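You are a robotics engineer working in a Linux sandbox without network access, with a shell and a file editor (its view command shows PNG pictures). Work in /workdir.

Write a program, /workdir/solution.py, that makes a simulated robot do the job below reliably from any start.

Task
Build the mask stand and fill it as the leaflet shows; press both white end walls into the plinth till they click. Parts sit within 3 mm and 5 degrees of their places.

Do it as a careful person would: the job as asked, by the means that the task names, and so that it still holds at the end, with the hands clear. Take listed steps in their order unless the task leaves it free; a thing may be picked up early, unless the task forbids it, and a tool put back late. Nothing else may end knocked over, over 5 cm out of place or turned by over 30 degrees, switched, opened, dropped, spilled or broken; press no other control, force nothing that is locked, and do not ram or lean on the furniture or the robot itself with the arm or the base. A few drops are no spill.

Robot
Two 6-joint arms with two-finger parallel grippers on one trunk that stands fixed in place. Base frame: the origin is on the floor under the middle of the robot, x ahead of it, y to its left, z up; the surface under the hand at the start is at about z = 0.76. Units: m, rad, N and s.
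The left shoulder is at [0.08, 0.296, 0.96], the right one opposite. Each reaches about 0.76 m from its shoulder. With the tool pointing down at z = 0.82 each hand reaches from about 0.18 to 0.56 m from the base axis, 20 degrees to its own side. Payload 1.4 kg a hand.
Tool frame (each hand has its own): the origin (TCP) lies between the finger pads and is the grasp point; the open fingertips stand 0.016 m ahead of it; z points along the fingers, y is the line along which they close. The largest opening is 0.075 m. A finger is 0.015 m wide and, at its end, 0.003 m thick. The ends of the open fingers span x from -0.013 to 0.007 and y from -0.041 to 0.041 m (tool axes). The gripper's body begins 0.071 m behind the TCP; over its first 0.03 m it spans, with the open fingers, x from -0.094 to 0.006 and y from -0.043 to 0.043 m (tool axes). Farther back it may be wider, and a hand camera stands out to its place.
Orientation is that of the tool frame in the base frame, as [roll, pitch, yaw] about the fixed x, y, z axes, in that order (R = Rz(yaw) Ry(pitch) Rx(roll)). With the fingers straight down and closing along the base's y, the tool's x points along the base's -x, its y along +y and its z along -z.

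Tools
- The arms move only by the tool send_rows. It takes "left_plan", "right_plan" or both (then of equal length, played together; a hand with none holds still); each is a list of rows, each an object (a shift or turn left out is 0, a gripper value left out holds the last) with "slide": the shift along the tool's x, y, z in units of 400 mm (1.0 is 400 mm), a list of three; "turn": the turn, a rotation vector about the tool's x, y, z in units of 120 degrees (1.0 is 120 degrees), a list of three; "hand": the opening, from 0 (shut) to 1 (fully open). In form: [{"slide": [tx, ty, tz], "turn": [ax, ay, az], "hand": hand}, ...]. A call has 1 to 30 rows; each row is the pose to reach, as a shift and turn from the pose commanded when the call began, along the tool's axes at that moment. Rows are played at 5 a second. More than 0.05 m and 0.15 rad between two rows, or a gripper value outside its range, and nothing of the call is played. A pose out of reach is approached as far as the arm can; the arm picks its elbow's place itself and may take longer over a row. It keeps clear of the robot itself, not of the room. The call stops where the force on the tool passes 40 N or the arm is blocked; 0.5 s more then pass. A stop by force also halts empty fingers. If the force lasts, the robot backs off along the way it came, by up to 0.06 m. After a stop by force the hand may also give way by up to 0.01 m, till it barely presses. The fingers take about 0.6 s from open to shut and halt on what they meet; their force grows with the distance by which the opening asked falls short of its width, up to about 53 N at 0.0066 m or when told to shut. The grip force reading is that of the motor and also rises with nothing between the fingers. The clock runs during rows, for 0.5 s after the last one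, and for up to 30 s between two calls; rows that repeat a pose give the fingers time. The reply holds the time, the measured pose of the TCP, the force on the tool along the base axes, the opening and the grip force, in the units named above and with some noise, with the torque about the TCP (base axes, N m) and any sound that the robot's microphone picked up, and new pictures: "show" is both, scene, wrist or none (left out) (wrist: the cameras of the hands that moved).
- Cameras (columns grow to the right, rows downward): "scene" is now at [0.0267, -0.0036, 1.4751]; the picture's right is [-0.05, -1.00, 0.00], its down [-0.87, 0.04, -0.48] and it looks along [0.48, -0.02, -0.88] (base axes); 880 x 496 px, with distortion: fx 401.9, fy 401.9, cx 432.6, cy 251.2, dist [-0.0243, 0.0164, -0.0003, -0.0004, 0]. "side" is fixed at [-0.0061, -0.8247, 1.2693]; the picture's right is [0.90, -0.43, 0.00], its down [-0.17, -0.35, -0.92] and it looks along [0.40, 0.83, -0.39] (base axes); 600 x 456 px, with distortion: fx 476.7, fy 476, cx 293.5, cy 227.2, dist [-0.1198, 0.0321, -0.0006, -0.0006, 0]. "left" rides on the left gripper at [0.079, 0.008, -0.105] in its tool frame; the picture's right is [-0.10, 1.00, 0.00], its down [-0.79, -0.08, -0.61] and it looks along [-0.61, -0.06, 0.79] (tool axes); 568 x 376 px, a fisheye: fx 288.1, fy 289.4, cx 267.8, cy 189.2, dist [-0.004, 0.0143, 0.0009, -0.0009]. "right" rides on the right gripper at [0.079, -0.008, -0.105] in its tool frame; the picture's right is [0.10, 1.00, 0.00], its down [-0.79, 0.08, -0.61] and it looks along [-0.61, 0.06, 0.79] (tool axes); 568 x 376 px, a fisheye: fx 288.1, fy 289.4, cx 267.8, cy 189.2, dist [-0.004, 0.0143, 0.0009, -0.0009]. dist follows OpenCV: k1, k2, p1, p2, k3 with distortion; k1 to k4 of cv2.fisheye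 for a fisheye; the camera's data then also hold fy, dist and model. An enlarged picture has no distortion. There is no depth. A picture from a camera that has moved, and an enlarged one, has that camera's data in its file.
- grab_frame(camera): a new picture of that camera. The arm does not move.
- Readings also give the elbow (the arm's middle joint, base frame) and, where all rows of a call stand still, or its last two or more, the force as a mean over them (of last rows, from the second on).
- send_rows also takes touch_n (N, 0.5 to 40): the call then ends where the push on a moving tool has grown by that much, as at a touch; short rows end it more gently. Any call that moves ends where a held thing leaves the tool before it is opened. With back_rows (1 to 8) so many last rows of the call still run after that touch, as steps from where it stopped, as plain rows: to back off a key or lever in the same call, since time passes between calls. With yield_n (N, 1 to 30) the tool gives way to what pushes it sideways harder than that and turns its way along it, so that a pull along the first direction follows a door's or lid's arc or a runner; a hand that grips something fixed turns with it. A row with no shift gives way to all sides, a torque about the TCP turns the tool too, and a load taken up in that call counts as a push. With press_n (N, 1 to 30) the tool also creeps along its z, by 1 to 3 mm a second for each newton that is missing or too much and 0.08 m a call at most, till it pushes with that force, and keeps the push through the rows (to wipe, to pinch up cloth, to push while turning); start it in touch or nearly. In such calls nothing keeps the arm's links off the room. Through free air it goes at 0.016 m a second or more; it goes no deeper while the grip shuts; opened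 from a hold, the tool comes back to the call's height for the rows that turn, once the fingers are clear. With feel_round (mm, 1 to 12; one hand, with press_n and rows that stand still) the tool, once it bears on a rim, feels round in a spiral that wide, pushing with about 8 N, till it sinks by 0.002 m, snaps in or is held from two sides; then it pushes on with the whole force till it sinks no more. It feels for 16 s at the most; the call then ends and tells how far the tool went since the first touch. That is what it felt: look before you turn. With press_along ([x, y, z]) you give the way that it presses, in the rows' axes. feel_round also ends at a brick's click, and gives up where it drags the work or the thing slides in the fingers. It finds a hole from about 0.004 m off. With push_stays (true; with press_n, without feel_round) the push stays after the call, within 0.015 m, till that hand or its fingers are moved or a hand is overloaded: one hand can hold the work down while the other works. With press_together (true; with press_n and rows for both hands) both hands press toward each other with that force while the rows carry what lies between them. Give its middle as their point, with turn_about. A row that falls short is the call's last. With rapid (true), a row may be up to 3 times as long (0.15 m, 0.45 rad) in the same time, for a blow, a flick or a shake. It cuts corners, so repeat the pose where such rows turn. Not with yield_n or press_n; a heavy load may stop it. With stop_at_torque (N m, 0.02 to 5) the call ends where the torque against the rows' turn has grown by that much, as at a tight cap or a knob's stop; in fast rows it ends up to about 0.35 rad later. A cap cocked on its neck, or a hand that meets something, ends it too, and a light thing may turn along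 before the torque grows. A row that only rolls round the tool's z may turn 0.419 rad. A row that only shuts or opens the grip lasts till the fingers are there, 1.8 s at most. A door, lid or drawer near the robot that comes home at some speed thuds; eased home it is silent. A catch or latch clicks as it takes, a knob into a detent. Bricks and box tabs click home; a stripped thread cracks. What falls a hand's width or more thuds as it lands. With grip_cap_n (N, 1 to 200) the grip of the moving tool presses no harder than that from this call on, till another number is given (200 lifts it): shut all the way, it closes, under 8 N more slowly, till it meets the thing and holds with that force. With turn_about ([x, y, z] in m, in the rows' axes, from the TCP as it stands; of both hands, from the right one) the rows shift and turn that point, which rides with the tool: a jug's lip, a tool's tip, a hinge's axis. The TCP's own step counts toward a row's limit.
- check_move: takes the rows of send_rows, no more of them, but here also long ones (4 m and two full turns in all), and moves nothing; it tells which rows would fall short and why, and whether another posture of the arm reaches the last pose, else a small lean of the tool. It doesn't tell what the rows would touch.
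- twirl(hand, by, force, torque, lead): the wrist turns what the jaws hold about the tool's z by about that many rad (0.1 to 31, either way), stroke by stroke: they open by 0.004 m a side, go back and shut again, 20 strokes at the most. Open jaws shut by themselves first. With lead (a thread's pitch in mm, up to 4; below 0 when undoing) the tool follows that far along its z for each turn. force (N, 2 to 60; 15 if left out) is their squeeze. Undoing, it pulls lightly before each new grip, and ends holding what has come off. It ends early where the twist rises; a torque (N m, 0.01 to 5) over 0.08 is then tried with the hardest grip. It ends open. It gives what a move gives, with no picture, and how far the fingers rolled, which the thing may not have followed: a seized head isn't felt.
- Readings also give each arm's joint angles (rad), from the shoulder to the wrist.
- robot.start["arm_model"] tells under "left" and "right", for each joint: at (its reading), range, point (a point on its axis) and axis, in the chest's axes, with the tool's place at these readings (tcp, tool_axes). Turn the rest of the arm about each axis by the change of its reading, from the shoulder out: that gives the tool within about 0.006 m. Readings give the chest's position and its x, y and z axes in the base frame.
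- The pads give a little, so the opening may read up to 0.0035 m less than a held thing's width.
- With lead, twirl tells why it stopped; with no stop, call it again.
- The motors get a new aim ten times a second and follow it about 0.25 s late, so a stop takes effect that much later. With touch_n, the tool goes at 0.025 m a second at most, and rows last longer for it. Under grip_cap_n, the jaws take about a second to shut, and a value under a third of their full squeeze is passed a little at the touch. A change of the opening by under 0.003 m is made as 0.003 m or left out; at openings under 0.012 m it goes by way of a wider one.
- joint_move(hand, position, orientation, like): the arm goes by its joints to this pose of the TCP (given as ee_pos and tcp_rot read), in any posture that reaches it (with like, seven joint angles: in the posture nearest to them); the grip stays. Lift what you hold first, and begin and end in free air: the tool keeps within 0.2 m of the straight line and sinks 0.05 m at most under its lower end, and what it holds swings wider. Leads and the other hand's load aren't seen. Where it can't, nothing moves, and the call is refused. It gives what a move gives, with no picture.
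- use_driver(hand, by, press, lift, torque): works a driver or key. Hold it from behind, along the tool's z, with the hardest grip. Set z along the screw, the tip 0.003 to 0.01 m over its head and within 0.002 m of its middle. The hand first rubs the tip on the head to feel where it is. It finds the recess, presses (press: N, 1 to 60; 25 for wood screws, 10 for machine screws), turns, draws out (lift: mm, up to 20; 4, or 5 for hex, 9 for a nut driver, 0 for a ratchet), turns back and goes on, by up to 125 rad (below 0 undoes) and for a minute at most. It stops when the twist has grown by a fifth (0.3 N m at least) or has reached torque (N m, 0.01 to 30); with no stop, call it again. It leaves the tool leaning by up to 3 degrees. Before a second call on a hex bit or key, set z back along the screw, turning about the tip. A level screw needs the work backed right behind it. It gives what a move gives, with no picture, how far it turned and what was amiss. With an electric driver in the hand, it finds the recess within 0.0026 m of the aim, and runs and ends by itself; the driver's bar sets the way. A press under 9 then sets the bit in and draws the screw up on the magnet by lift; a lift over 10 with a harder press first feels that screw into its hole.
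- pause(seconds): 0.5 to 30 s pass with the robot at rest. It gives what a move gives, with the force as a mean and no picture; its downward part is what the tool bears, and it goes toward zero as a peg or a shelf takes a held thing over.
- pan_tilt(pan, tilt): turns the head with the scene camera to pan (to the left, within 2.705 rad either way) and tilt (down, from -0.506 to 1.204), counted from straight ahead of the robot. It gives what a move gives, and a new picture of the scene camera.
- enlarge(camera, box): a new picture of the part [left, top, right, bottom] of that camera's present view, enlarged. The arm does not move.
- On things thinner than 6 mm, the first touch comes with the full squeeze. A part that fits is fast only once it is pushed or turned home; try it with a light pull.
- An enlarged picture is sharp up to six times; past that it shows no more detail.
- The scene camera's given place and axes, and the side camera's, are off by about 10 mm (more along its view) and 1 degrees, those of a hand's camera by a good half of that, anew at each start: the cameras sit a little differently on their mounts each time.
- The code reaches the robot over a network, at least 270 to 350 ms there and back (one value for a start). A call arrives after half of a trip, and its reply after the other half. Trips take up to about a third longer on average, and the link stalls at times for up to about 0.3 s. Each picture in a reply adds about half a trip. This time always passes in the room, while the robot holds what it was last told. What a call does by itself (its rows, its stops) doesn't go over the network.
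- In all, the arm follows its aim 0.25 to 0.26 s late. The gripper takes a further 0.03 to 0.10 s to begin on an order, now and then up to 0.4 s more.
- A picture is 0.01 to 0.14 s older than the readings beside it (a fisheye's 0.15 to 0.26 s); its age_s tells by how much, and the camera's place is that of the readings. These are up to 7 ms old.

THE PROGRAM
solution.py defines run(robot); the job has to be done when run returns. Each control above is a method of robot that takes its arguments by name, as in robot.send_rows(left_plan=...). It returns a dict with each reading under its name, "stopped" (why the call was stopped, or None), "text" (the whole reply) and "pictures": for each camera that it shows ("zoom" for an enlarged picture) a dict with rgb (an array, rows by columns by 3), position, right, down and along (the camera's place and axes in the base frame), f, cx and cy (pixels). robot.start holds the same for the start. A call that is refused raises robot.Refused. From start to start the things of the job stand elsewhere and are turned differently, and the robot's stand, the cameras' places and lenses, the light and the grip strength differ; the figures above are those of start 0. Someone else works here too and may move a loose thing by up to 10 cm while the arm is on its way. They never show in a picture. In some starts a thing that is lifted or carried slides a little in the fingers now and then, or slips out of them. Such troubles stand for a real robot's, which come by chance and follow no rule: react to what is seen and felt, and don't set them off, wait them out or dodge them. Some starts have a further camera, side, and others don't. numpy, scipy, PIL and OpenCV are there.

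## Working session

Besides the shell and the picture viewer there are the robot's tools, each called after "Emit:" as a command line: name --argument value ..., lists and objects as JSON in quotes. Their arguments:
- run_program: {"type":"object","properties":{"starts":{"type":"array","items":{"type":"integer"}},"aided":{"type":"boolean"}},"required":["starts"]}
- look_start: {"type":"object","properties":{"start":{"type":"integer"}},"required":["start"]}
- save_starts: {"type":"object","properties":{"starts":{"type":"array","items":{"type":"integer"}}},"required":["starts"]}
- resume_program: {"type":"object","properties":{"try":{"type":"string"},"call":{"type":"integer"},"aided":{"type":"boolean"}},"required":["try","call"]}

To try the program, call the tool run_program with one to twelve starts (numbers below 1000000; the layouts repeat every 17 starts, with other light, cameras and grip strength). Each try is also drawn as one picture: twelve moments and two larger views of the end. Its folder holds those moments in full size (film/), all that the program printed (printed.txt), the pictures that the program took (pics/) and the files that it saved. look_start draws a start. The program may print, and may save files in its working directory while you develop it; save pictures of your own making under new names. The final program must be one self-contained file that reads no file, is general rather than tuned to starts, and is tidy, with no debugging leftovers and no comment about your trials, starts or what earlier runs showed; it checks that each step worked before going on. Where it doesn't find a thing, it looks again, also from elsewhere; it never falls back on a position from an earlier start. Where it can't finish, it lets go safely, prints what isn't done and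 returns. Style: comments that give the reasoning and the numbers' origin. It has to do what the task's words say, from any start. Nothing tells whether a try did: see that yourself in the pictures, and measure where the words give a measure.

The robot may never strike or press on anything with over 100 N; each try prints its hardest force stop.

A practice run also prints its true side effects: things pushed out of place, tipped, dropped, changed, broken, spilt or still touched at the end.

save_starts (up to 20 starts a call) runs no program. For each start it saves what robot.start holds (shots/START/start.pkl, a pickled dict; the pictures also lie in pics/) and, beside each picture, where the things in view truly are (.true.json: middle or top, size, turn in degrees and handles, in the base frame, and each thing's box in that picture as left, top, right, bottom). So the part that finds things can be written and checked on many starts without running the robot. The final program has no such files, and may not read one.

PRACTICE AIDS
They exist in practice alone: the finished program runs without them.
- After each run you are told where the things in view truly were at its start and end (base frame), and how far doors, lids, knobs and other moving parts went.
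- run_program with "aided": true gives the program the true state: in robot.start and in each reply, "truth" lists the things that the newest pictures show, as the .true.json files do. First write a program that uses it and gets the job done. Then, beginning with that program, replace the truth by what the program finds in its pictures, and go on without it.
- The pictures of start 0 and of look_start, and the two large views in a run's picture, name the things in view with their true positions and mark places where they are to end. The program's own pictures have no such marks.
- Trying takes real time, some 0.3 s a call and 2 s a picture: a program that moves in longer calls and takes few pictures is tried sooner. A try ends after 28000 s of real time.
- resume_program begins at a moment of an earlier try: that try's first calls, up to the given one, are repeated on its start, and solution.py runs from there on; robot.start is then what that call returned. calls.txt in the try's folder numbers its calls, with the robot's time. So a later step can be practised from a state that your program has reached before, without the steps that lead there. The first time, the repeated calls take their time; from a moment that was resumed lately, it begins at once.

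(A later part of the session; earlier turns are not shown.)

```bash
cd /workdir; cat src/70_bench.py src/85_survey.py src/99_run.py
```

```text
# --------------------------------------------------------------- the bench

class Part(Body):
    """A thing on the table. A part of the stand has a place in the plinth's
    frame, and may go in either way round. It clears the stand at `entry`
    above that place, and meets its close fit at `mouth` (millimetres)."""

    click_force = np.inf  # what it took to click a wall home
    origin = None         # where it was taken from
    drop = 0.0            # how far above its place it is to be let go

    def __init__(self, name, shape, place=None, entry=0, either_way=False, mouth=None):
        super().__init__(name, shape)
        self.place, self.either_way = place, either_way
        self.entry, self.mouth = entry * MM, (mouth or entry) * MM

    @property
    def corners(self):
        ends = np.array(np.meshgrid(*self.shape.bounds.T)).reshape(3, -1).T
        return apply(self.T, ends)


def upright(T, z):
    """The pose stood up straight at a height, facing the same way."""
    return at(*T[:2, 3], z) @ spin(Z, heading(T[:3, 1]) - 90 * DEG)


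class Bench:
    """What is known of the things on the table, and the means to look."""

    HAND_BOX = [120, 0, 420, 200]  # the fingers and all that lies ahead of them
    WIDE_BOX = [70, 0, 470, 265]

    def __init__(self, robot):
        self.robot = Listener(robot)
        self.arms = self.left, self.right = [Arm(self.robot, side)
                                             for side in ("left", "right")]
        self.rng = np.random.default_rng(0)
        self.lens = robot.start["pictures"]["scene"]
        self.head = Body("scene camera", T=camera_pose(self.lens))
        self.board, self.blocks = Part("board", BOARD), Part("blocks", BLOCKS)
        self.leaflet = Part("leaflet", LEAFLET)
        self.leaflet.landmark = False  # its model is rough, and it may get nudged
        self.plinth = Part("plinth", PLINTH)
        self.blocks.carrier, self.blocks.local = self.board, at()
        top = PLINTH_TOP * MM
        self.walls = [Part(f"{side} wall", WALL,
                           at(0, y * MM, SLOT_FLOOR * MM) @ spin(Z, 90 * DEG), 14, True)
                      for side, y in (("left", SLOT_Y), ("right", -SLOT_Y))]
        # The middle grooves begin at the floor of the rail's notch.
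        self.panels = [Part(f"{colour} panel", PANELS[colour], at(x * MM, 0, top), 116,
                            mouth=116 if x else 106)
                       for colour, x in (("blue", GROOVE_X), ("orange", 0),
                                         ("green", -GROOVE_X))]
        self.bundles = [Part(f"{colour} bundle", BUNDLES[colour], at(x * MM, 0, top),
                             entry, True)
                        for colour, x, entry in (("yellow", -GROOVE_X / 2, 62),
                                                 ("blue", GROOVE_X / 2, 116))]
        self.rail = Part("header rail", RAIL, at(z=117 * MM), 21, True, 11)
        self.steps = self.walls, self.panels, self.bundles, [self.rail]
        self.parts = sum(self.steps, [])
        # What is found is left out of later searches, so the things that are
        # hard to mistake or that hide others come first.
        self.search_order = self.panels + self.walls + self.bundles + [self.rail]

    @property
    def things(self):
        every = [self.board, self.blocks, self.plinth, self.leaflet] + self.parts
        return [thing for thing in every if thing.T is not None]

    def other(self, arm):
        return self.left if arm is self.right else self.right

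    def holder(self, part):
        return next((arm for arm in self.arms if arm.load is part), None)

    @staticmethod
    def over(base, part):
        """Whether a part's middle is known to be over the plinth or the board."""
        if base.T is None or part.T is None:
            return False
        middle = apply(inverse(base.T) @ part.T, part.shape.middle)
        return bool((abs(middle[:2]) < base.shape.high[:2]).all())

    def on_plinth(self, part):
        return self.over(self.plinth, part)

    def obstacles(self, arm, but=(), parked=False):
        """All that an arm has to keep clear of; the other arm as well, unless
        that is going to be parked."""
        sets = [Boxes.riding(thing.T, thing.shape.hull) for thing in self.things
                if thing is not arm.load and thing not in but]
        sets.append(Boxes.riding(at(), FIXTURES))
        # Whatever is piled up beside the board is taken to be 160 mm high on
        # its left and 40 mm on its right.
        if self.board.T is not None:
            sets.append(Boxes.riding(self.board.T, corners_of(
                [(-250, 500, 430, 900, -10, 150), (100, 500, -900, -370, -10, 20)])))
        other = self.other(arm)
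        if not parked:
            sets.append(other.boxes(other.hand, other.opening))
        return Boxes.join(sets)

    def travel(self, arm, goal, opening=None):
        """Take the hand to a pose by a clear way."""
        # In free air, the hand rests within 20 mm and 3 degrees of its orders.
        if arm.adrift or (np.array(apart(arm.order, arm.read)) > (0.035, 6 * DEG)).any():
            arm.regain()
        arm.leftover = np.zeros(6)
        route = Route(arm, self.other(arm), goal, self.obstacles(arm),
                      max(arm.opening, opening or 0))
        arm.follow(route.rows(0.03 if arm.load else 0.045), opening=opening)

    def park(self, arm):
        """Put the arm out of the way and out of the scene camera's view."""
        side = 1 if arm is self.left else -1
        height, tilt = (1.1, 35) if arm.load else (1.03, 15)
        home = (at(0.27, side * 0.47, height) @ spin(Z, side * 35 * DEG)
                @ spin(Y, -tilt * DEG) @ DOWN)
        if apart(arm.hand, home)[0] > 0.05:
            self.travel(arm, home)

    def park_both(self):
        """An arm that the other one hems in gets a second turn."""
        with suppress(Trouble):
            self.park(self.left)
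        self.park(self.right)
        self.park(self.left)

    def hand_view(self, arm, box=HAND_BOX):
        reply = self.robot.call("enlarge", camera=arm.side, box=box)
        arm.camera.T = arm.hand @ arm.mount
        view = View(reply["pictures"]["zoom"], arm.camera)
        other = self.other(arm)
        view.blockers = Boxes.join([
            Boxes.riding(arm.hand, np.vstack([finger_boxes(arm.opening), HAND_BODY])),
            other.boxes(other.hand, other.opening)])
        return view

    def head_view(self, points=None, margin=12):
        """The scene camera's picture, enlarged to fit some points if given."""
        lens = self.lens
        size = np.array(lens["rgb"].shape[1::-1])
        middle = half = size / 2
        if points is not None:
            local = apply(inverse(self.head.T), points)
            rays = local[:, :2] / local[:, 2:]
            rays *= 1 + lens["dist"][0] * np.sum(rays ** 2, 1, keepdims=True)
            pixels = lens["f"] * rays + [lens["cx"], lens["cy"]]
            span = np.ptp(pixels, axis=0) + 2 * margin
            half = size * np.clip(max(span / size), 1 / 6, 1) / 2
            middle = np.clip((pixels.max(0) + pixels.min(0)) / 2, half, size - half)
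        box = np.r_[middle - half, middle + half].round().astype(int).tolist()
        reply = self.robot.call("enlarge", camera="scene", box=box)
        view = View(reply["pictures"]["zoom"], self.head)
        view.blockers = Boxes.join([a.boxes(a.hand, a.opening) for a in self.arms])
        return view

    def board_view(self):
        """The board with a rim round it, a wide one on the far side."""
        return self.head_view(apply(self.board.T, [
            (x, y, z) for x, z in ((-0.19, 0), (0.3, 0.1)) for y in (-0.38, 0.38)]))

    def stand_view(self, part):
        return self.head_view(np.vstack([part.corners, self.plinth.corners]))

    def aim_head(self, view, doubt):
        """Fit the scene camera, which may be off by 10 mm and a degree, and
        with it all known things; these stay on the level they rest on."""
        free = [t for t in self.things if not t.carrier]
        for doubt, tries in ((doubt, 200), (0.2, 30)):
            priors = [self.prior(thing, 7 * doubt) for thing in free]
            fit = Fit([view], self.things, self.things, free + [self.head],
                      priors + [Prior(self.head, self.head.T, 10 * doubt, doubt)], tries)
        return fit

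    def calibrate_mount(self, arm, view):
        """Find where the camera sits on the hand, from the open fingers. It
        may be 15 mm off its given place, and 25 mm along its view. The best
        find so far is kept; a true one matches over 80 % of the outline."""
        view.camera, view.blockers = Body("camera"), None
        camera, fingers = view.camera, Body("fingers", FINGERS, np.eye(4))
        for offset in product((-9, 0, 9), (-9, 0, 9), range(-21, 22, 7)):
            camera.T = arm.given_mount @ at(*np.array(offset) * MM)
            Fit([view], [fingers], [], [camera], [Prior(camera, camera.T, 3, 0.6)], 30)
            share = Fit([view], [fingers], [], [camera],
                        [Prior(camera, arm.given_mount, (6, 6, 10), 0.6)], 0).support()[1]
            if share > arm.mount_match:
                arm.mount_match, arm.mount = share, camera.T
        return arm.mount_match > 0.8

    def locate_hand(self, arm, view):
        """Fit the hand's camera to the things whose poses are known."""
        known = [thing for thing in self.things if thing is not arm.load]
        guess, best = arm.camera.T, (-1, 0, None)
        mm, deg = arm.calibration.doubt(arm.q)
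        for attempt, widen in enumerate((1.3, 3, 2, 2)):
            arm.camera.T = guess if attempt < 2 else best[2]
            Fit([view], known, self.things, [arm.camera],
                [Prior(arm.camera, arm.camera.T, widen * mm, widen * deg)],
                200 if attempt or deg > 1 else 40)
            fit = Fit([view], known, self.things, [arm.camera],
                      [Prior(arm.camera, arm.camera.T, 2, 0.5)], 16)
            count, share = fit.support()
            if share > best[0] + 0.03 * attempt:
                best = share, count, arm.camera.T
            # True fits find three quarters of their edges or more.
            if best[0] > 0.72 or count < 80:
                break
        share, count, arm.camera.T = best
        return share > 0.4 and count > 80

    def prior(self, thing, loose=1):
        """Where a thing should be now, given where it was last seen."""
        T, slide = thing.T, 2 * loose
        if thing.carrier is self.plinth:
            return Prior(thing, thing.local, 1, 0.7, anchor=self.plinth)
        if thing in (self.plinth, self.board):
            return Prior(thing, upright(T, BOARD_Z), (slide, slide, 0.1), (0.03, 0.03, 1))
        for floor in (BOARD_Z, TABLE_Z, BOARD_Z + PLINTH_TOP * MM):
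            if T[2, 2] > 0.997 and abs(T[2, 3] - floor) < 4 * MM:
                return Prior(thing, upright(T, floor), (slide, slide, 0.3), (0.2, 0.8, 1))
        corners = thing.corners
        lowest = corners[corners[:, 2] < corners[:, 2].min() + 3 * MM]
        low = lowest.mean(0)
        for floor in (BOARD_Z, TABLE_Z):
            if abs(low[2] - floor) < 4 * MM:
                # A thing that is propped up may be so at any angle.
                return Prior(thing, at(z=floor - low[2]) @ T, (slide, slide, 0.5),
                             1.5 if len(lowest) > 2 else 5, about=inverse(T) @ at(*low))
        return Prior(thing, T, slide, 1.5)

    def load_prior(self, arm, loose, slide):
        """The pads fix a held part's plane; within that plane it can slide."""
        across = abs(arm.grip[:3, 1]) > 0.7
        return Prior(arm.load, inverse(arm.camera.T) @ arm.load.T,
                     np.where(across, 0.7 * loose, slide),
                     np.where(across, slide, 0.5 * loose), arm.camera, at(*arm.grip[:3, 3]))

    def follow_load(self, arm, views, loose):
        """Look for the held part where it was in the fingers, and then ever
        further down between them. A farther find has to match clearly better."""
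        held = arm.camera.T @ inverse(arm.grip @ arm.mount)
        closing = arm.hand[:3, 1]
        down = unit(closing * closing[2] - Z)
        best = -1, held
        for fall, slide in ((0, 1.5), (0, 5), (8, 6), (16, 6), (24, 6), (32, 6)):
            arm.load.T = shifted(held, fall * MM * down)
            match = Fit(views, [arm.load], self.things, [arm.load],
                        [self.load_prior(arm, loose, slide)], int(20 * slide)).even_support()
            if match > best[0] + 0.05:
                best = match, arm.load.T
            if best[0] > 0.9:
                break
        arm.load.T = best[1]

    def look(self, arm, focus=(), overhead=None, loose=1):
        """Look with the hand's camera, and with the scene camera at the
        points given; update the hand, its load and the things in focus."""
        views = [self.hand_view(arm)]
        if not self.locate_hand(arm, views[0]):
            arm.camera.T = arm.hand @ arm.mount
        free = [arm.camera] + list(focus)
        priors = [Prior(arm.camera, arm.camera.T, 2, 0.5)]
        priors += [self.prior(thing) for thing in focus]
        if overhead is not None:
            views.append(self.head_view(overhead))
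            free.append(self.head)
            priors.append(Prior(self.head, self.head.T, 0.5, 0.05))
        if arm.load:
            self.follow_load(arm, views, loose)
            free.append(arm.load)
            priors.append(self.load_prior(arm, 1, 1))
        fit = Fit(views, self.things, self.things, free, priors)
        arm.saw_hand_at(arm.camera.T @ inverse(arm.mount), fit.support()[1] > 0.5)
        if arm.load:
            arm.grip = inverse(arm.load.T) @ arm.hand
        return fit


# ---------------------------------------------------------------- surveying

def identify(bench, thing, view):
    """Search one view for a thing. Its pose is set, or left None."""
    thing.T = None
    board, is_part = bench.board, thing in bench.parts
    rolls = [0, 90 * DEG] if is_part else [LEAFLET_LEAN * (thing is bench.leaflet)]
    near = ((bench.plinth, 0.06) if thing is board
            else None if board.T is None else (board, 0.2 if is_part else 0.3))
    search = Search(view, thing, bench.things, board)
    bodies = [view.camera, bench.plinth, thing]
    before = best = [body.T for body in bodies]
    highest = 0
    for guess in search.candidates(rolls, near, bench.rng):
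        set_poses(bodies, before[:2] + [guess])
        if thing is board:
            fit = bench.aim_head(view, 1)
        else:
            riders = [t for t in bench.things if thing in (t, t.carrier)]
            fit = Fit([view], riders, bench.things, [thing], [bench.prior(thing)])
        (count, share), (odds, hue) = fit.support(), search.judge(thing.T)
        print("cand", thing.name, count, "%.2f %.0f %.2f" % (share, odds, hue), thing.T[:3, 3] / MM)
        # Walls and panels come in holders on the board. Beside it, the
        # leaflet's white rim or the wood's grain can pass for one of them.
        astray = thing in bench.walls + bench.panels and not bench.over(board, thing)
        merit = odds * share * hue * (0.5 if astray else 1)
        # Real finds reach at least a third more than these limits.
        if (count > 45 and share > (0.6 if is_part else 0.45) and hue > 0.3
                and odds > 28 and merit > highest):
            highest, best = merit, [body.T for body in bodies]
    set_poses(bodies, best)
    return highest > 0


def look_at(bench, arm, target):
    """Hold the open hand well above all parts, its camera on a point."""
    bearing = heading(target - arm.chain.shoulder)
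    hands = np.array([at(*target) @ spin(Z, bearing + yaw * DEG) @ spin(Y, -tilt * DEG)
                      @ DOWN @ at(0.045, 0, -0.23)
                      for yaw in (0, -25, 25) for tilt in (20, 30, 10, 40, 0)])
    bench.park(bench.other(arm))
    costs = awkwardness(arm, hands, arm.WIDEST, bench.obstacles(arm), 15 * MM)
    if costs.min() == np.inf:
        raise Trouble(f"the {arm.side} hand can't look there")
    bench.travel(arm, hands[np.argmin(costs + 0.02 * np.arange(len(hands)))], arm.WIDEST)


def find_board(bench):
    """Find the plinth, the board under it and the leaflet behind them; turn
    the head if they are not in view."""
    for aim in (None, (0, 1.0), (0.4, 0.9), (-0.4, 0.9), (0, 0.7)):
        if aim:
            reply = bench.robot.call("pan_tilt", pan=aim[0], tilt=aim[1])
            bench.lens = reply["pictures"]["scene"]
            bench.head.T = camera_pose(bench.lens)
        view = bench.head_view()
        if identify(bench, bench.plinth, view) and identify(bench, bench.board, view):
            identify(bench, bench.leaflet, view)
            return
    raise Trouble("the plinth and its board are not to be seen")


def get_ready(bench):
    """Find everything, and learn how cameras and arms sit in the room."""
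    bench.park_both()
    find_board(bench)
    view = bench.board_view()
    bench.aim_head(view, 0.3)
    for part in bench.search_order:
        identify(bench, part, view)
    bench.aim_head(view, 0.2)
    for arm, side in zip(bench.arms, (1, -1)):
        for y in (0.06, 0.14, 0):
            with suppress(Trouble):
                look_at(bench, arm, apply(bench.plinth.T, [0, side * y, 0]))
                if bench.calibrate_mount(arm, bench.hand_view(arm)):
                    break
        bench.look(arm, [bench.plinth])


def drop_stale(bench, view):
    """Follow the loose things that have shifted, and forget those that are
    gone. What is mostly hidden tells nothing."""
    for thing in [bench.plinth] + bench.parts:
        if thing.T is None or thing.carrier or bench.holder(thing):
            continue
        seen = [t for t in bench.things if thing in (t, t.carrier)]
        for prior in (Prior(thing, thing.T, 0.01, 0.01), bench.prior(thing, 2)):
            fit = Fit([view], seen, bench.things, [thing], [prior])
            count, share = fit.support()
            if share > 0.6 or count < 30 or shows(fit, thing, 0.6):
                break
        else:
            print("stale", thing.name, count, share)
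            thing.T = None


def survey(bench):
    """Bring all poses up to date. What the scene camera can't find is looked
    for with the hands' cameras, along both sides of the board."""
    bench.park_both()
    view = bench.board_view()
    drop_stale(bench, view)

    def search(view):
        for thing in [bench.plinth] + bench.search_order:
            if thing.local is None:
                identify(bench, thing, view)
        return all(thing.local is not None for thing in [bench.plinth] + bench.parts)

    if search(view):
        return
    for x, y in ((0, -0.3), (0.17, -0.1), (0.17, 0.1), (0.05, 0.28), (-0.1, 0.05), (-0.15, -0.2)):
        arm = bench.left if y > 0 else bench.right
        if arm.load:
            continue
        with suppress(Trouble):
            look_at(bench, arm, apply(bench.board.T, [x, y, 0]))
            bench.look(arm)
            if search(bench.hand_view(arm, bench.WIDE_BOX)):
                return


# ------------------------------------------------------------------ the job

ATTEMPTS = 6  # for each part


def recover(bench, arm):
    """After a mishap: note if the load has left the hand, and free the fingers."""
    arm.note(bench.robot.call("pause", seconds=1.0))
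    if arm.adrift:
        arm.regain()
    if arm.load and not arm.holds():
        arm.load.T, arm.load = None, None
    if not arm.load:
        arm.set_opening(min(arm.opening + 0.012, arm.WIDEST))
    elif bench.plinth.T is not None:
        lift_clear(bench, arm)


def attempt(bench, action, *arguments):
    """Try an action. If it goes wrong, make both arms safe and tell why."""
    try:
        action(bench, *arguments)
    except Trouble as trouble:
        print("trouble", trouble)
        for arm in bench.arms:
            with suppress(Trouble):
                recover(bench, arm)
        return trouble
    return None


def build(bench):
    get_ready(bench)
    # Lying bundles are stood up first, while there are no walls yet to knock.
    attempt(bench, survey)
    for part in bench.bundles:
        attempt(bench, stand_up, part)
    for step in bench.steps:
        failures = Counter()

        def urgency(part):
            """Within a step the order is free. A difficult part waits its
            turn, unless it is in a hand or left in the others' way."""
            return not bench.holder(part), failures[part] - 3 * bench.on_plinth(part)

        while todo := [part for part in step if not part.carrier]:
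            part = min(todo, key=urgency)
            if trouble := attempt(bench, install, part, failures[part]):
                failures[part] += 1
                if step is not bench.walls:
                    attempt(bench, click_walls)
                if failures[part] == ATTEMPTS:
                    raise trouble
        # A catch that is sprung later on gets more tries after each step. In
        # case a pop went unheard, both walls get one more press at the end.
        trouble = attempt(bench, click_walls, step is bench.steps[-1])
        if trouble and any(wall.click_force == np.inf for wall in bench.walls):
            raise trouble


def run(robot):
    bench = Bench(robot)
    try:
        build(bench)
    except Trouble as trouble:
        print(f"Not finished: {trouble}.")
    for arm in bench.arms:
        with suppress(Trouble):
            if arm.load:
                bench.travel(arm, at(z=0.025) @ arm.load.origin @ arm.grip)
                set_down(bench, arm)
    with suppress(Trouble):
        bench.park_both()
    for part in bench.parts:
        if not part.carrier:
            print(f"Not done: the {part.name} is not in its place.")
    if bench.robot.latched < 2:
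        print("Not done: not both walls were heard to click and stay so.")
```

```bash
cd /workdir; cat src/90_steps.py
```

```text
# -------------------------------------------------------- taking and fitting

GENTLE_GRIP = 20  # N: neither crushes a bundle nor bends a panel edge to edge
TOLERANCE = 3 * MM  # as the task gives it


def reach_for(bench, arm, part, closing, opening):
    """Bring the open fingers round a part, correcting by the hand's camera."""
    bench.travel(arm, way_out(arm, part.T @ closing, opening, bench.obstacles(arm), 0.065),
                 opening)
    if not shows(bench.look(arm, [part], part.corners), part):
        raise Trouble(f"the {part.name} is not where it was")
    # A part that lies flat is felt for with the fingertips on the floor.
    flat = abs(part.T[2, 0]) > 0.7 and not bench.holder(part)
    above = at(z=(part.shape.size[0] + 0.004) * flat)
    arm.glide(above @ part.T @ closing, 0.008)
    bench.look(arm, [part])
    for allowed in (0.6, 0.8, 1.2) if flat else (1.5,):
        if apart(arm.hand, above @ part.T @ closing)[0] > allowed * MM:
            arm.glide(above @ part.T @ closing)
    aim = at(z=-0.002) @ part.T @ closing
    for _ in range(3 * flat):
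        arm.follow(arm.joints(line(arm.hand, aim, 0.002, 0.01)), tremor=1.5, free=False)
        short = gap(part.T @ closing, arm.hand)[2]
        print("floor", gap(part.T @ closing, arm.hand)[:3] / MM)
        if short < MM:
            break
        aim = at(z=-min(short, 0.005)) @ aim


def shut_on(bench, arm, part):
    """Shut the fingers on a part and make sure that they hold it."""
    gentle = part in bench.bundles or part in bench.panels and arm.width > 0.01
    for _ in range(2):
        with suppress(Trouble):  # a part that rocks may halt them
            arm.set_opening(0, grip_cap_n=GENTLE_GRIP if gentle else 200)
            break
    arm.note(bench.robot.call("pause", seconds=0.8))
    if not arm.holds():
        raise Trouble(f"the fingers missed the {part.name}")
    arm.load, part.T = part, arm.hand @ inverse(arm.grip)


def draw_into_line(arm, part, hold, lean):
    """Tip a bundle into line with a leaning hand, 4 degrees at a time, and
    narrow the fingers as it comes. Shut at once, they would squirt it out."""
    angles = np.linspace(0, lean, abs(lean) // 4 + 1)
    for angle, T in [(angle, tipped(part, angle)) for angle in angles]:
        with suppress(Trouble):  # the robot may take its rocking for a loss
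            arm.creep(arm.joints([T @ leaning(hold, lean - angle)]))
            arm.set_opening(span(part, lean - angle) + 6 * MM)
        part.T = T


def span(part, lean):
    """The opening that a leaning hand needs for a part, at a grip of middling depth."""
    return part.shape.size[0] + 0.045 * abs(lean * DEG)


def close_on(bench, arm, part, grips, hold):
    """Take a grip. The pads bring the part into their plane; within that, it
    stays as it was met."""
    off = gap(at(), inverse(part.T @ hold) @ arm.hand) * [1, 0, 1, 0, 1, 0]
    arm.width, arm.play_room = grips.width, grips.play
    arm.grip = hold @ nudged(at(), off)
    shut_on(bench, arm, part)


def look_at_load(bench, arm):
    if not any(shows(bench.look(arm, overhead=arm.load.corners, loose=loose), arm.load, 0.6)
               for loose in (2, 8)):
        raise Trouble(f"the {arm.load.name} can't be seen in the hand")


def take(bench, part, arm, grips, hold, lean):
    closing = leaning(hold, lean)
    bench.park(bench.other(arm))
    opening = roomiest_opening(at(z=0.012 * (part.T[2, 2] < 0.7)) @ part.T @ closing,
                               span(part, lean) if lean else grips.width,
                               bench.obstacles(arm, [part]), grips.play)
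    reach_for(bench, arm, part, closing, opening)
    part.origin = part.T
    if lean:
        draw_into_line(arm, part, hold, lean)
    close_on(bench, arm, part, grips, hold)
    if not bench.on_plinth(part):
        # 30 mm clears the 16 mm blocks that parts stand between.
        arm.glide(shifted(arm.hand, 0.03 * Z), 0.005, tremor=1.5)
    look_at_load(bench, arm)
    if apart(arm.grip, hold)[0] > 0.009 and not lean:
        set_down(bench, arm)
        raise Trouble(f"the {part.name} slid in the fingers")


def open_up(bench, arm):
    part, arm.load = arm.load, None
    arm.set_opening(roomiest_opening(arm.hand, arm.width, bench.obstacles(arm, [part]),
                                     arm.play_room))


def let_go(bench, arm):
    if arm.load:
        open_up(bench, arm)
    away = way_out(arm, arm.hand, arm.opening, bench.obstacles(arm), 0.06)
    arm.creep(arm.joints(line(arm.hand, away, 0.006, 0.02)))


def set_down(bench, arm):
    """Lower the held part onto the spot that it was taken from, and let go."""
    arm.glide(at(z=-0.002) @ arm.load.origin @ arm.grip, 0.004, tremor=1.5, free=False)
    let_go(bench, arm)


def hand_over(bench, plan, giver, hold, meeting):
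    part, taker = giver.load, bench.other(giver)
    lift_clear(bench, giver)
    print("handover", giver.side, meeting[:3, 3], meeting[:3, 2], hold[:3, 3] / MM)
    bench.park(taker)
    bench.travel(giver, meeting @ giver.grip)
    look_at_load(bench, giver)
    reach_for(bench, taker, part, hold, plan.fine.width + 2 * plan.fine.play)
    close_on(bench, taker, part, plan.fine, hold)
    let_go(bench, giver)
    bench.park(giver)
    look_at_load(bench, taker)


def foot_of(part, goal):
    """Where the two ends of a part's foot are, less where they should be."""
    ends = np.outer([-1, 1], Y) * part.shape.high[1]
    return apply(inverse(goal) @ part.T, ends) - ends


def look_at_stand(bench, arm, loose=1):
    """See the held part and the stand together. Tells whether both showed."""
    points = np.vstack([arm.load.corners, bench.plinth.corners])
    for loose in (loose, 4):
        fit = bench.look(arm, [bench.plinth], points, loose)
        if shows(fit, arm.load) and shows(fit, bench.plinth):
            return True
    return False


def bring(bench, arm, way, touching=False):
    """Move the held part through poses that are given in the plinth's frame.
    The catch of a wall springs at a nudge of 1 N, so walls are touched softly."""
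    hands = [arm.hand]
    for T in way:
        hands += line(hands[-1], bench.plinth.T @ T @ arm.grip, 0.002, 0.01)
    # On these short ways the elbow may be a little straighter than elsewhere.
    if arm.spare(hands).min() < -0.12:
        raise Trouble(f"the {arm.side} arm can't reach that far")
    if touching and arm.load not in bench.walls:
        arm.creep(arm.joints(hands[1:]))
    else:
        arm.follow(arm.joints(hands[1:]), tremor=1.5, free=not touching)


def line_up(bench, arm, T):
    """Hover with the part's foot as near to a pose as friction allows: each
    settling lands within about a millimetre, so try a few."""
    for allowed in (0.4, 0.5, 0.6, 0.8, 1.0):
        bring(bench, arm, [T])
        miss = foot_of(arm.load, bench.plinth.T @ T)
        if abs(miss * [1, 0.6, 0]).max() < allowed * MM:
            break


def steer(bench, arm, way):
    """Take a wall's foot through some poses in its slot. Where it is held up,
    the soft arm yields sideways too and wedges it askew. So each miss is made
    up for as if it were sag, which adds up to 2 N a time."""
    sag = arm.sag.copy()
    try:
        for T in way:
            for _ in range(4):
                bring(bench, arm, [T])
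                miss = foot_of(arm.load, bench.plinth.T @ T)
                print("steer", miss.ravel() / MM)
                if (abs(miss) < np.array([1, 1.5, 2]) * MM).all():
                    break
    finally:
        arm.sag = sag


def lift_clear(bench, arm):
    """If the held part is in the stand, draw it straight up and out."""
    part = arm.load
    now = inverse(bench.plinth.T) @ part.T
    rise = part.place[2, 3] + part.entry + 0.015 - now[2, 3]
    if bench.on_plinth(part) and rise > 0:
        bring(bench, arm, [at(z=rise) @ now], touching=True)


def enter(bench, arm):
    """Carry the held part to the stand and get its foot into the opening.

    A slot has only 0.5 mm of play. So a wall goes in with its nearer corner
    first and 4 mm short of the slot's end. That corner is swept across the
    slot till it drops in, slides up to the end, and the wall is set upright.
    """
    part = arm.load
    end = -np.sign(part.place[0, 1]) * (part in bench.walls)
    corner = at(y=end * part.shape.high[1])

    def lowered(depth, across=0, short=4, tilt=WALL_TILT):
        return (part.place @ at(across * MM, -end * short * MM, part.mouth - depth * MM)
                @ corner @ spin(X, -end * tilt) @ inverse(corner))

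    def foot():
        return foot_of(part, bench.plinth.T @ lowered(0, 0, 0, 0))

    def look(loose=1):
        if not look_at_stand(bench, arm, loose):
            raise Trouble(f"the {part.name} and the plinth can't both be seen")

    lift_clear(bench, arm)
    bench.travel(arm, bench.plinth.T @ at(z=part.entry + 0.02) @ part.place @ arm.grip)
    look(loose=3)
    # The straighter the elbow, the more the hand's height scatters.
    hover = np.interp(arm.q[2], (0.6, 1.5), (7, 3))
    dip = [lowered(-hover), lowered(hover + 3)]
    if end:
        # A corner that bears on the plinth skids the way that the arm yields;
        # friction holds back about 40 % of that.
        yields = arm.bend(Z, (part.T @ corner)[:3, 3])[1]
        skid = 0.6 * yields @ part.T[:3, 0] / yields[2]
        side = np.copysign(1.5, skid)
        dip = [lowered(-hover, -side), lowered(2, -side - 2 * skid),
               lowered(9, 2 * side - 9 * skid)]
        print("skid", round(skid, 2), round(hover))
    bring(bench, arm, [at(z=part.entry - part.mouth + 0.002) @ dip[0]])
    # Should the pictures mislead, later attempts aim a little to each side.
    for aside in ((0, 0), (0, 0), (0, 0), (1, 0), (-1, 0), (0, 1), (0, -1), (2, 0), (-2, 0)):
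        way = np.array(dip) @ at(*np.array(aside) * MM)
        look()
        line_up(bench, arm, way[0])
        bring(bench, arm, way[1:], touching=True)
        print("dip", foot().ravel() / MM)
        if foot()[:, 2].min() < -0.002:
            if end:
                steer(bench, arm, [lowered(6, short=-1.5), lowered(8, short=-1.5, tilt=0)])
            else:
                bring(bench, arm, [lowered(10)], touching=True)
            look()
            print("in", foot().ravel() / MM)
            # A panel that is further off than half its groove's width has missed it.
            if foot()[:, 2].max() < -0.003 and (part not in bench.panels
                                                or abs(foot()[:, 0]).max() < 2.6 * MM):
                return
        bring(bench, arm, [at(z=0.003) @ dip[0]], touching=True)
        if not end and bench.robot.latched < 2:
            raise Trouble(f"the {part.name} has sprung a wall's catch")
    raise Trouble(f"the {part.name} does not go in")


def descend(bench, arm):
    """Lower the held part in stages, so that a jam or a slide in the fingers
    is noticed before the soft arm pushes hard. The hand trails its aim on the
    way down, so each stage aims lower by what the last one fell short."""
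    part, lag = arm.load, 0.0
    # Walls are pressed the last bit of the way; bundles are first centred.
    end = at(z=part.drop + 3 * MM * (part in bench.walls + bench.bundles)) @ part.place

    def height():
        return foot_of(part, bench.plinth.T @ end)[:, 2].mean()

    for _ in range(12):
        if height() < 2 * MM + lag / 3:
            return
        aim = max(height() - 0.028, 0) - lag
        bring(bench, arm, [at(z=aim) @ end], touching=True)
        lag = max(height() - aim, 0)
        look_at_stand(bench, arm)
        print("stage", round(aim / MM), round(lag / MM, 1), foot_of(part, bench.plinth.T @ part.place).ravel() / MM)
        if lag > 0.014:
            break
    if height() > 7 * MM:
        raise Trouble(f"the {part.name} jams")


def misfit(bench, part, views):
    """Fit a part that rests in the stand. Tells how far its middle is off its
    place and how it is turned, in the plinth's axes; None if it doesn't show."""
    cameras = [view.camera for view in views if view.camera is not bench.head]
    priors = [Prior(camera, camera.T, 1, 0.3) for camera in cameras]
    # A bundle stands flat on the plinth; the rest sit in close fits.
    freedom = np.array([(1, 1, 0.1), (0.1, 0.1, 0.5)] if part in bench.bundles
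                       else [(0.4, 0.4, 1), (0.5, 0.2, 0.2)])
    for spread in (3 * freedom, 8 * freedom, [8, 4]):
        part.T = bench.plinth.T @ part.place
        fit = Fit(views, bench.things, bench.things, cameras + [bench.plinth, part],
                  priors + [bench.prior(bench.plinth, 0.5),
                            Prior(part, part.place, *spread, bench.plinth)], 100)
        print("seat", part.name, "%d %.2f" % fit.support(part), gap(part.place, inverse(bench.plinth.T) @ part.T) / np.repeat([MM, DEG], 3))
        if shows(fit, part, 0.6):
            middle = at(*part.shape.middle)
            return gap(part.place @ middle, inverse(bench.plinth.T) @ part.T @ middle)
    return None


def within(miss, far, turned):
    return np.linalg.norm(miss[:3]) < far and np.linalg.norm(miss[3:]) < turned


def centre(bench, arm):
    """A bundle has play all round, so only the hand can put it right. It may
    rock as it is let go, so it is measured with the fingers open. If it is
    off, it is lifted by 2 mm, where nothing drags on it, and moved."""
    part, aim = arm.load, arm.load.place
    for allowed in (1.0, 1.0, 1.3, 1.3, 1.6, np.inf):
        line_up(bench, arm, at(z=0.002) @ aim)
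        bring(bench, arm, [at(z=-0.004) @ aim], touching=True)
        open_up(bench, arm)
        miss = misfit(bench, part, [bench.stand_view(part)])
        if miss is None or within(miss, allowed * MM, 2 * allowed * DEG):
            return
        # Part of each miss is chance, so only 70 % of it is made up for.
        aim = nudged(aim, -0.7 * miss * [1, 1, 0, 0, 0, 1])
        shut_on(bench, arm, part)


def check_seat(bench, arm, part, allowed):
    """Measure from two sides how a part sits that has just been let go. If
    it is off by more than allowed, it counts as loose again."""
    near = bench.hand_view(arm)
    bench.locate_hand(arm, near)
    bench.park(arm)
    miss = misfit(bench, part, [near, bench.stand_view(part)])
    if miss is None or not within(miss, allowed, 3.5 * DEG):
        part.ride_on(None)
        raise Trouble(f"the {part.name} does not sit in its place")
    if part not in bench.bundles:
        part.local = part.place  # close fits are truer than the pictures


def get_hold(bench, part, failures):
    """Have the part in a hand that can place it. A grip in which it has
    failed twice is changed, if the other hand can take over."""
    plan = Plan(bench, part, failures)
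    arm = bench.holder(part)
    if arm and failures >= 2 and (meeting := plan.meeting(arm)):
        hand_over(bench, plan, arm, *meeting)
    if not arm:
        if bench.on_plinth(part):
            plan.places = [(place, drop) for place, drop in plan.places if not part.either_way
                           or (bench.plinth.T @ place)[:3, 0] @ part.T[:3, 0] > 0]
        take(bench, part, *plan.first_grip())
    for _ in range(3):
        arm = bench.holder(part)
        # The true grip is a little off the planned one, so be more lenient now.
        costs = plan.placing(arm, arm.grip[None], least_gap=-MM, margin=0.03)
        if costs.min() < np.inf and arm.width == plan.fine.width:
            part.place, part.drop = plan.places[costs.argmin()]
            print("drop", part.drop)
            return arm
        if not (meeting := plan.meeting(arm)):
            break
        hand_over(bench, plan, arm, *meeting)
    raise Trouble(f"no hand gets a good grip on the {part.name}")


def install(bench, part, failures):
    survey(bench)
    if part.T is None or bench.plinth.T is None:
        raise Trouble(f"the {part.name} or the plinth is not to be seen")
    if part in bench.bundles and not bench.holder(part):
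        stand_up(bench, part)
    arm = get_hold(bench, part, failures)
    if (abs(foot_of(part, bench.plinth.T @ part.place)) > (0.008, 0.02, part.mouth - 0.003)).any():
        enter(bench, arm)
    descend(bench, arm)
    # The pictures measure to about a millimetre, so first leave that in hand.
    allowed = TOLERANCE - MM * (failures < 2)
    if part in bench.walls:
        # It is left standing on its catch, up to 3 mm high, to be pressed later.
        allowed += 3 * MM
    elif part in bench.bundles:
        centre(bench, arm)
    part.ride_on(bench.plinth)
    part.local = part.place
    let_go(bench, arm)
    check_seat(bench, arm, part, allowed)
```

```bash
cd /workdir; cat src/87_fingertips.py
```

```text
# --------------------------------------------- working with the fingertips

# The shut fingers in the tool's frame: they stand 2 mm further out than open
# ones, and are 5 mm thick together at their end and a third more for each
# millimetre behind it.
SHUT_FINGERS = np.vstack([FINGER_SIDE + 2 * MM * Z + np.outer(
    side * (2.5 * MM + (16 * MM - FINGER_SIDE[:, 2]) / 6), Y) for side in (-1, 1)])
FINGER_RIDGES = np.array(list(product((0, 0.37), (-1 / 6, 1 / 6), [1])))  # towards the end
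TIP = np.array([1.5, 0, 18]) * MM
HARDEST_PRESS = 37  # N as the arm reads it; the robot stops at 40


def shows(fit, thing, share=0.5):
    count, found = fit.support(thing)
    return count >= 25 and found >= share


def touching(turns, spot, normal, among=True):
    """Poses of the hand, so turned, that have their fingertips over a spot and
    just touch the plane through it. Only some points of the fingers may count."""
    heights = (SHUT_FINGERS - TIP) @ turns[:, :3, :3].transpose(0, 2, 1) @ normal
    hands = turns.copy()
    hands[:, :3, 3] = (spot - turns[:, :3, :3] @ TIP
                       - np.outer(np.where(among, heights, 0).min(1), normal))
    return hands


def choose_finger(bench, wall):
    """The free arm that can best press on a wall, and its hand's pose. Off the
    middle it takes up to twice the force, so the notch is the best place."""
    ways = []
    for y, z, along, yaws in ((0, 120, 8, (0, 180)), (-28, 130, 15, range(0, 360, 45)),
                              (28, 130, 15, range(0, 360, 45))):
        leans = np.array(list(product(along * np.arange(-2, 3), range(-45, 46, 15), yaws)))
        hands = wall.T @ touching(np.array([spin(X, a) @ spin(Y, b) @ spin(Z, c) @ DOWN
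                                            for a, b, c in leans * DEG]),
                                  np.array([0, y, z]) * MM, Z)
        for arm in (arm for arm in bench.arms if not arm.load):
            obstacles = bench.obstacles(arm, [wall], parked=True)
            # The farther out an arm has to reach, the softer it is.
            costs = (abs(y) / 10 + (leans[:, 0] / 1.5 / along) ** 2 + (leans[:, 1] / 25) ** 2
                     + np.linalg.norm(wall.T[:2, 3] - arm.chain.shoulder[:2]) / 0.05 + sum(
                         awkwardness(arm, at(z=z) @ hands, 0, obstacles) for z in (0.002, 0.03)))
            ways += [(cost, arm, hand) for cost, hand in zip(costs, hands) if cost < np.inf]
    if not ways:
        raise Trouble(f"no hand can press on the {wall.name}")
    return min(ways, key=lambda way: way[0])[1:]


def press_down(bench, arm, most):
    """Press straight down, 4 N harder each time, till a click is heard or the
    hand reads the most that is allowed. Returns the force that was reached."""
    rest, (turns, give) = arm.q + arm.sag, arm.bend(-Z, apply(arm.hand, TIP))
    heard = len(bench.robot.sounds)
    # What the aim leads by, in newtons; up to a third of that is lost on the way.
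    lead, felt, longest = 0, 0, min(1.5 * most, 0.19 / np.linalg.norm(give))
    while felt < most - 1.5 and lead < longest and "snap" not in bench.robot.sounds[heard:]:
        more = 4 if lead else 12
        if (lead + more) * turns[1] > 0.19:
            # A shoulder that trails by more counts as blocked, and is stopped
            # half a second later. If a click is owing, the rest comes at once.
            if bench.robot.latched == 2:
                break
            more = np.inf
        more = min(more, most - felt, longest - lead + 0.1)
        try:
            arm.play(rest + np.outer(lead + more * np.array([0.5, 1, 1, 1, 1]), turns))
        except Trouble:
            arm.regain()
            lead, felt = 0, felt + 0.8 * more
            break
        lead, felt = lead + more, np.linalg.norm(arm.reply[arm.side + "_contact_force"])
        print("push", arm.side, round(lead), round(felt))
    arm.play(rest + np.outer(np.linspace(lead, 0, 5)[1:], turns))
    return felt


def press_on(bench, wall, most):
    """Press on a wall with shut fingers. Returns the force that was reached."""
    if wall.T is None:
        raise Trouble("the plinth is not to be seen")
    arm, hand = choose_finger(bench, wall)
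    spot = inverse(wall.T) @ hand
    bench.park(bench.other(arm))
    bench.travel(arm, at(z=0.025) @ hand, 0)
    bench.look(arm, [bench.plinth, wall], np.vstack([wall.corners, bench.plinth.corners]))
    # The fingers settle 6 mm over the wall's top, and creep down from there.
    hover = at(z=wall.shape.high[2] + 0.006 - apply(spot, TIP)[2]) @ wall.T @ spot
    for allowed in (0.7, 1.0, 1.3):
        arm.glide(hover, 0.005)
        if np.linalg.norm(gap(hover, arm.hand)[:2]) < allowed * MM:
            break
    arm.creep(arm.joints(line(arm.hand, at(z=-0.003) @ wall.T @ spot, 0.002, 0.01)))
    print("touch", arm.side, apply(spot, TIP) / MM, spot[:3, 2], gap(wall.T @ spot, arm.hand)[:3] / MM)
    resting = arm.hand
    force = press_down(bench, arm, most)
    arm.creep(arm.joints(line(resting, at(z=0.025) @ resting, 0.005, 0.01)))
    print("again", wall.name, arm.side[0], force)
    return force


def click_walls(bench, anyway=False):
    """See to it that both walls have clicked and stay so.

    A nudge at a wall's top can spring its catch. That is heard but can't be
    seen, so after a pop both walls are in doubt. A wall is cleared by a click;
    or, as a click may go unheard, by staying silent under a much harder press
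    than it took at first.
    """
    robot, doubtful = bench.robot, bench.walls
    if robot.latched == 2 and not anyway:
        return
    # While one hand is full, the other may be too far off to succeed.
    for attempt in range(2 if any(arm.load for arm in bench.arms) else 6):
        for wall in doubtful:
            robot.sounds.clear()
            ample, force = min(wall.click_force + 8, HARDEST_PRESS - 4), 0
            try:
                force = press_on(bench, wall, HARDEST_PRESS if attempt else ample + 3)
            except Trouble as trouble:
                print("trouble", trouble)
                with suppress(Trouble):
                    survey(bench)
            if "snap" in robot.sounds and wall.click_force == np.inf:
                wall.click_force = force or HARDEST_PRESS
            if "pop" in robot.sounds:
                doubtful = bench.walls
            firm = attempt and force > ample and wall.click_force < np.inf
            if robot.sounds[-1] == "snap" if robot.sounds else firm:
                doubtful = [other for other in doubtful if other is not wall]
            if robot.latched == 2 and (attempt or not anyway):
                return
        if robot.latched == 2 or not doubtful:
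            robot.latched = 2
            return
    raise Trouble("the walls don't both click")


def lying(bench, part):
    """The board's far edge, the pose of a lying bundle as seen from there,
    and the two lower corners of its foot, the nearer one first. Top and foot
    are alike, so the side towards the board is taken for the foot."""
    edge, middle = bench.board.T @ at(BOARD.high[0]), at(*part.shape.middle)
    T = max((inverse(edge) @ part.T @ middle @ flip @ inverse(middle)
             for flip in [at()] + [spin(axis, np.pi) for axis in (X, Y, Z)]),
            key=lambda T: T[0, 2] - T[2, 0] + T[0, 0] + T[2, 2])
    part.T = edge @ T
    corners = apply(T, part.shape.high * [[1, -1, 0], [1, 1, 0]])
    return edge, T, corners[np.argsort(corners[:, 0])]


# A stroke of the fingers: the spot on a bundle's side where they bear and that
# side's normal, the poses that the bundle goes through, and the force in each.
Stroke = namedtuple("Stroke", "spot normal poses forces")
CLAMP = 4  # N, several times its weight, keeps a bundle between edge and fingers


def shove(bench, part):
    """The stroke that lays a bundle square to the board's far edge and just
    beyond it. Where the leaflet leaves no room, it goes sideways instead."""
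    edge, T, corners = lying(bench, part)
    long, yaw = part.shape.high[1], heading(T[:3, 1]) - 90 * DEG
    # A bar that is pushed near one end turns about the far third of its length.
    pivot = np.array([0.3, 0.7]) @ corners
    ahead = max(0.008 - pivot[0], 0)
    goal = at(ahead) @ turned_about(pivot, Z, -yaw) @ T
    lever = long ** 2 / 3 * yaw / max(goal[0, 3] - T[0, 3], MM)
    spot, normal = np.clip(lever, 0.02 - long, long - 0.02) * Y, -Z
    leaflet = bench.leaflet
    if leaflet.T is not None and Boxes.riding(edge @ goal, part.shape.bounds).clearance(
            Boxes.riding(leaflet.T, LEAFLET.bounds))[0] < 0.003:
        sheet, own = (apply(inverse(edge), thing.corners)[:, 1] for thing in (leaflet, part))
        side = np.copysign(1, own.mean() - sheet.mean())  # the leaflet's nearer end
        far = min((side * sheet).max() + 0.012 - (side * own).min(), 0.09)
        goal = T @ at(y=side * far)
        spot, normal = part.shape.middle - side * long * Y, -side * Y
    poses = edge @ np.array([T] + line(T, goal, 0.003, 0.03))
    return Stroke(spot, normal, poses, np.zeros((len(poses), 3)))


def tip_up(bench, part):
    """The stroke that draws a bundle's foot square against the board's edge
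    and tips it over that, to 75 degrees at first."""
    edge, T, corners = lying(bench, part)
    rise, yaw = np.arcsin(T[2, 2]), heading(T[:3, 1]) - 90 * DEG
    slide = max(corners[0, 0] - BOARD_THICK * MM * np.tan(rise), 0)
    poses = [T] + line(T, at(-slide) @ T, 0.003, 1)
    poses += [turned_about(corners[0] - slide * X, Z, -angle) @ poses[-1]
              for angle in np.linspace(0, yaw, int(abs(yaw) / 0.02) + 2)[1:]]
    tipping = [spin(Y, -angle) @ poses[-1] for angle in np.linspace(0, 75 * DEG - rise, 30)]
    sizes = CLAMP * np.r_[np.zeros(len(poses)), np.linspace(0, 1, 5), np.ones(30)]
    poses = np.array(poses + tipping[:1] * 5 + tipping)
    # The fingers bear 15 mm below the upper face; less where the bundle leans
    # on the leaflet and leaves them little room. To save reach, they bear up to
    # a quarter of its length off the middle, towards the nearer shoulder.
    aside = min(apply(inverse(part.T), [arm.chain.shoulder for arm in bench.arms])[:, 1], key=abs)
    spot = np.array([-MM - 0.01 * np.sin(rise), np.clip(aside / 5, *part.shape.bounds[:, 1] / 2),
                     part.shape.high[2]])
    towards = -unit((poses @ at(*spot))[:, :3, 3] * [1, 0, 1]) @ edge[:3, :3].T
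    return Stroke(spot, Z, edge @ poses, sizes[:, None] * towards)


def next_stroke(bench, part):
    _, T, corners = lying(bench, part)
    print("lying", corners.ravel() / MM, T[:3, 2])
    on_board = corners[0, 0] < 0 and corners[0, 2] > -BOARD_THICK * MM / 2
    return shove if on_board or abs(T[0, 1]) > np.sin(16 * DEG) else tip_up


def stroking(part, stroke, T, turns):
    """The poses of the hand, so turned, while the bundle is in a pose."""
    turns = inverse(T) @ turns
    beside = ((SHUT_FINGERS - TIP) @ turns[:, 0, :3].T).T + stroke.spot[0] > part.shape.low[0]
    return T @ touching(turns, stroke.spot, stroke.normal, beside)


def choose_stroker(bench, part, stroke):
    """The arm for a stroke, and how its hand is turned throughout. It has to
    lean forward to reach, but fingers that overhang the bundle's upper edge at
    a slope near 40 degrees slide over it. They may brush the leaflet, which is
    light enough to give way."""
    found, first = [], stroke.poses[0]
    body = np.vstack([HAND_BODY, HAND_CAMERA])
    for arm in bench.arms:
        bearing = heading(first[:3, 3] - arm.chain.shoulder)
        turns = np.array([spin(Z, bearing + swing * DEG) @ spin(Y, -tilt * DEG)
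                          @ spin(Z, yaw * DEG) @ DOWN for swing, tilt, yaw in product(
                              range(-45, 46, 15), range(0, 61, 3), range(-90, 91, 15))])
        obstacles = bench.obstacles(arm, [part], parked=True)
        firm = bench.obstacles(arm, [part, bench.leaflet], parked=True)
        ridges = FINGER_RIDGES @ (inverse(first) @ turns)[:, :3, :3].transpose(0, 2, 1)
        slope = np.arctan2(ridges @ stroke.normal, ridges @ X).max(1).clip(0)
        costs = (slope / (25 * DEG)) ** 4 + awkwardness(
            arm, at(z=0.03) @ stroking(part, stroke, first, turns), 0, obstacles)
        for T in stroke.poses[np.linspace(0, len(stroke.poses) - 1, 5).astype(int)]:
            can = np.isfinite(costs)
            if can.any():
                hands = stroking(part, stroke, T, turns[can])
                room = Boxes.riding(hands, body).clearance(Boxes.riding(T, part.shape.bounds))
                costs[can] += np.where(room > 0.006, (
                    awkwardness(arm, hands, 0, firm, -MM)
                    + awkwardness(arm, hands, 0, obstacles, -0.012) / 3) / 3, np.inf)
        found.append((costs.min(), arm, turns[costs.argmin()], slope[costs.argmin()]))
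    cost, arm, turn, slope = min(found, key=lambda way: way[0])
    print("stroker", arm.side, "%.1f" % cost, turn[:3, 2], turn[:3, 0], "slope %.0f" % (slope / DEG))
    if cost == np.inf:
        raise Trouble(f"no hand can get at the lying {part.name}")
    return arm, turn[None]


def size_up(bench, arm, part):
    """Fit a bundle that is being tipped, and may be ten degrees off. Its foot
    bears on the board's edge, so it can only turn about that and slide on it."""
    views = [bench.hand_view(arm), bench.head_view(part.corners, 30)]
    hand = Prior(arm.camera, arm.camera.T, 2, 0.5)
    for deg, tries in ((7, 300), (2, 60)):
        T = lying(bench, part)[1]
        x, _, z = apply(inverse(T), T[1, 3] * Y)
        part.T = part.T @ at(z=z)
        fit = Fit(views, bench.things, bench.things, [part, arm.camera],
                  [hand, Prior(part, part.T, (2, 2, 0.3), (0.3, deg, 1), about=at(x))], tries)
    print("sized", "%d %.2f" % fit.support(part))
    return shows(fit, part, 0.65)


def set_upright(bench, arm, part, aim):
    """Go on tipping by sight, from the joints' present aim. The bundle will
    stand up to 13 mm over the edge. It falls back from 4 degrees outward, and
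    also on the rebound from 1 degree inward; so it is left a degree short."""
    for _ in range(5):
        if not size_up(bench, arm, part):
            return
        edge, T, corners = lying(bench, part)
        short = np.arctan2(T[0, 2], T[2, 2]) - DEG
        tip = apply(inverse(edge) @ arm.hand, TIP)
        print("short", round(short / DEG, 1), corners.ravel() / MM, apply(inverse(T), tip) / MM)
        if not 1.5 * DEG < abs(short) < 45 * DEG:
            return
        short *= 0.85  # it goes easier towards the end
        turns = [spin(Y, -angle) for angle in np.linspace(0, short, int(abs(short) / 0.03) + 3)]
        q = arm.joints([shifted(arm.hand, edge[:3, :3] @ (apply(R, tip) - tip)) for R in turns])
        arm.creep(aim + q - q[0], aim)
        aim, part.T = aim + q[-1] - q[0], edge @ turns[-1] @ T


def make_stroke(bench, part):
    kind = next_stroke(bench, part)
    arm, turn = choose_stroker(bench, part, kind(bench, part))

    def ready():
        """The stroke as things now stand, and a pose 4 mm short of its start."""
        stroke = kind(bench, part)
        start = stroking(part, stroke, part.T, turn)[0]
        return stroke, shifted(start, 0.004 * part.T[:3, :3] @ stroke.normal)

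    bench.park(bench.other(arm))
    bench.travel(arm, way_out(arm, ready()[1], 0, bench.obstacles(arm), 0.045), 0)
    if not shows(bench.look(arm, [part], part.corners), part):
        raise Trouble(f"the {part.name} is not where it was")
    if next_stroke(bench, part) is not kind:
        return
    for allowed in (1.5, 2, 3):
        arm.glide(ready()[1], 0.005)
        # A bundle that leans on the leaflet sinks if the fingers nudge that.
        if part.T[2, 2] > np.sin(5 * DEG):
            bench.look(arm, [part], part.corners)
        stroke, start = ready()
        print("start", gap(start, arm.hand)[:3] / MM, part.T[:3, 2])
        if apart(arm.hand, start)[0] < allowed * MM:
            break
    hands = np.vstack([stroking(part, stroke, T, turn) for T in stroke.poses])
    q = arm.joints(hands) + arm.bend(stroke.forces, apply(arm.hand, TIP))[0]
    arm.creep(q)
    print("end", gap(hands[-1], arm.hand)[:3] / MM)
    part.T = stroke.poses[-1]
    # Fingers that have slipped off have sprung away by their lead.
    if kind is tip_up and apart(hands[-1], arm.hand)[0] < 0.018:
        set_upright(bench, arm, part, q[-1])
    clear = shifted(arm.hand, 0.01 * part.T[:3, :3] @ stroke.normal)
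    arm.creep(arm.joints([arm.hand] * 2 + line(arm.hand, clear, 0.001, 1)))
    arm.creep(arm.joints(line(clear, way_out(arm, clear, 0, bench.obstacles(arm), 0.035), 0.005, 1)))
    part.T = None
    survey(bench)
    identify(bench, bench.leaflet, bench.head_view())


def stand_up(bench, part):
    """A bundle that lies flat is too big for the fingers. It is stood up
    against the 10 mm step at the board's far edge."""
    for _ in range(6):
        if part.T is not None and part.T[2, 2] < 0.7:
            make_stroke(bench, part)
    if part.T is None or part.T[2, 2] < 0.7:
        raise Trouble(f"the {part.name} does not stand up")
```

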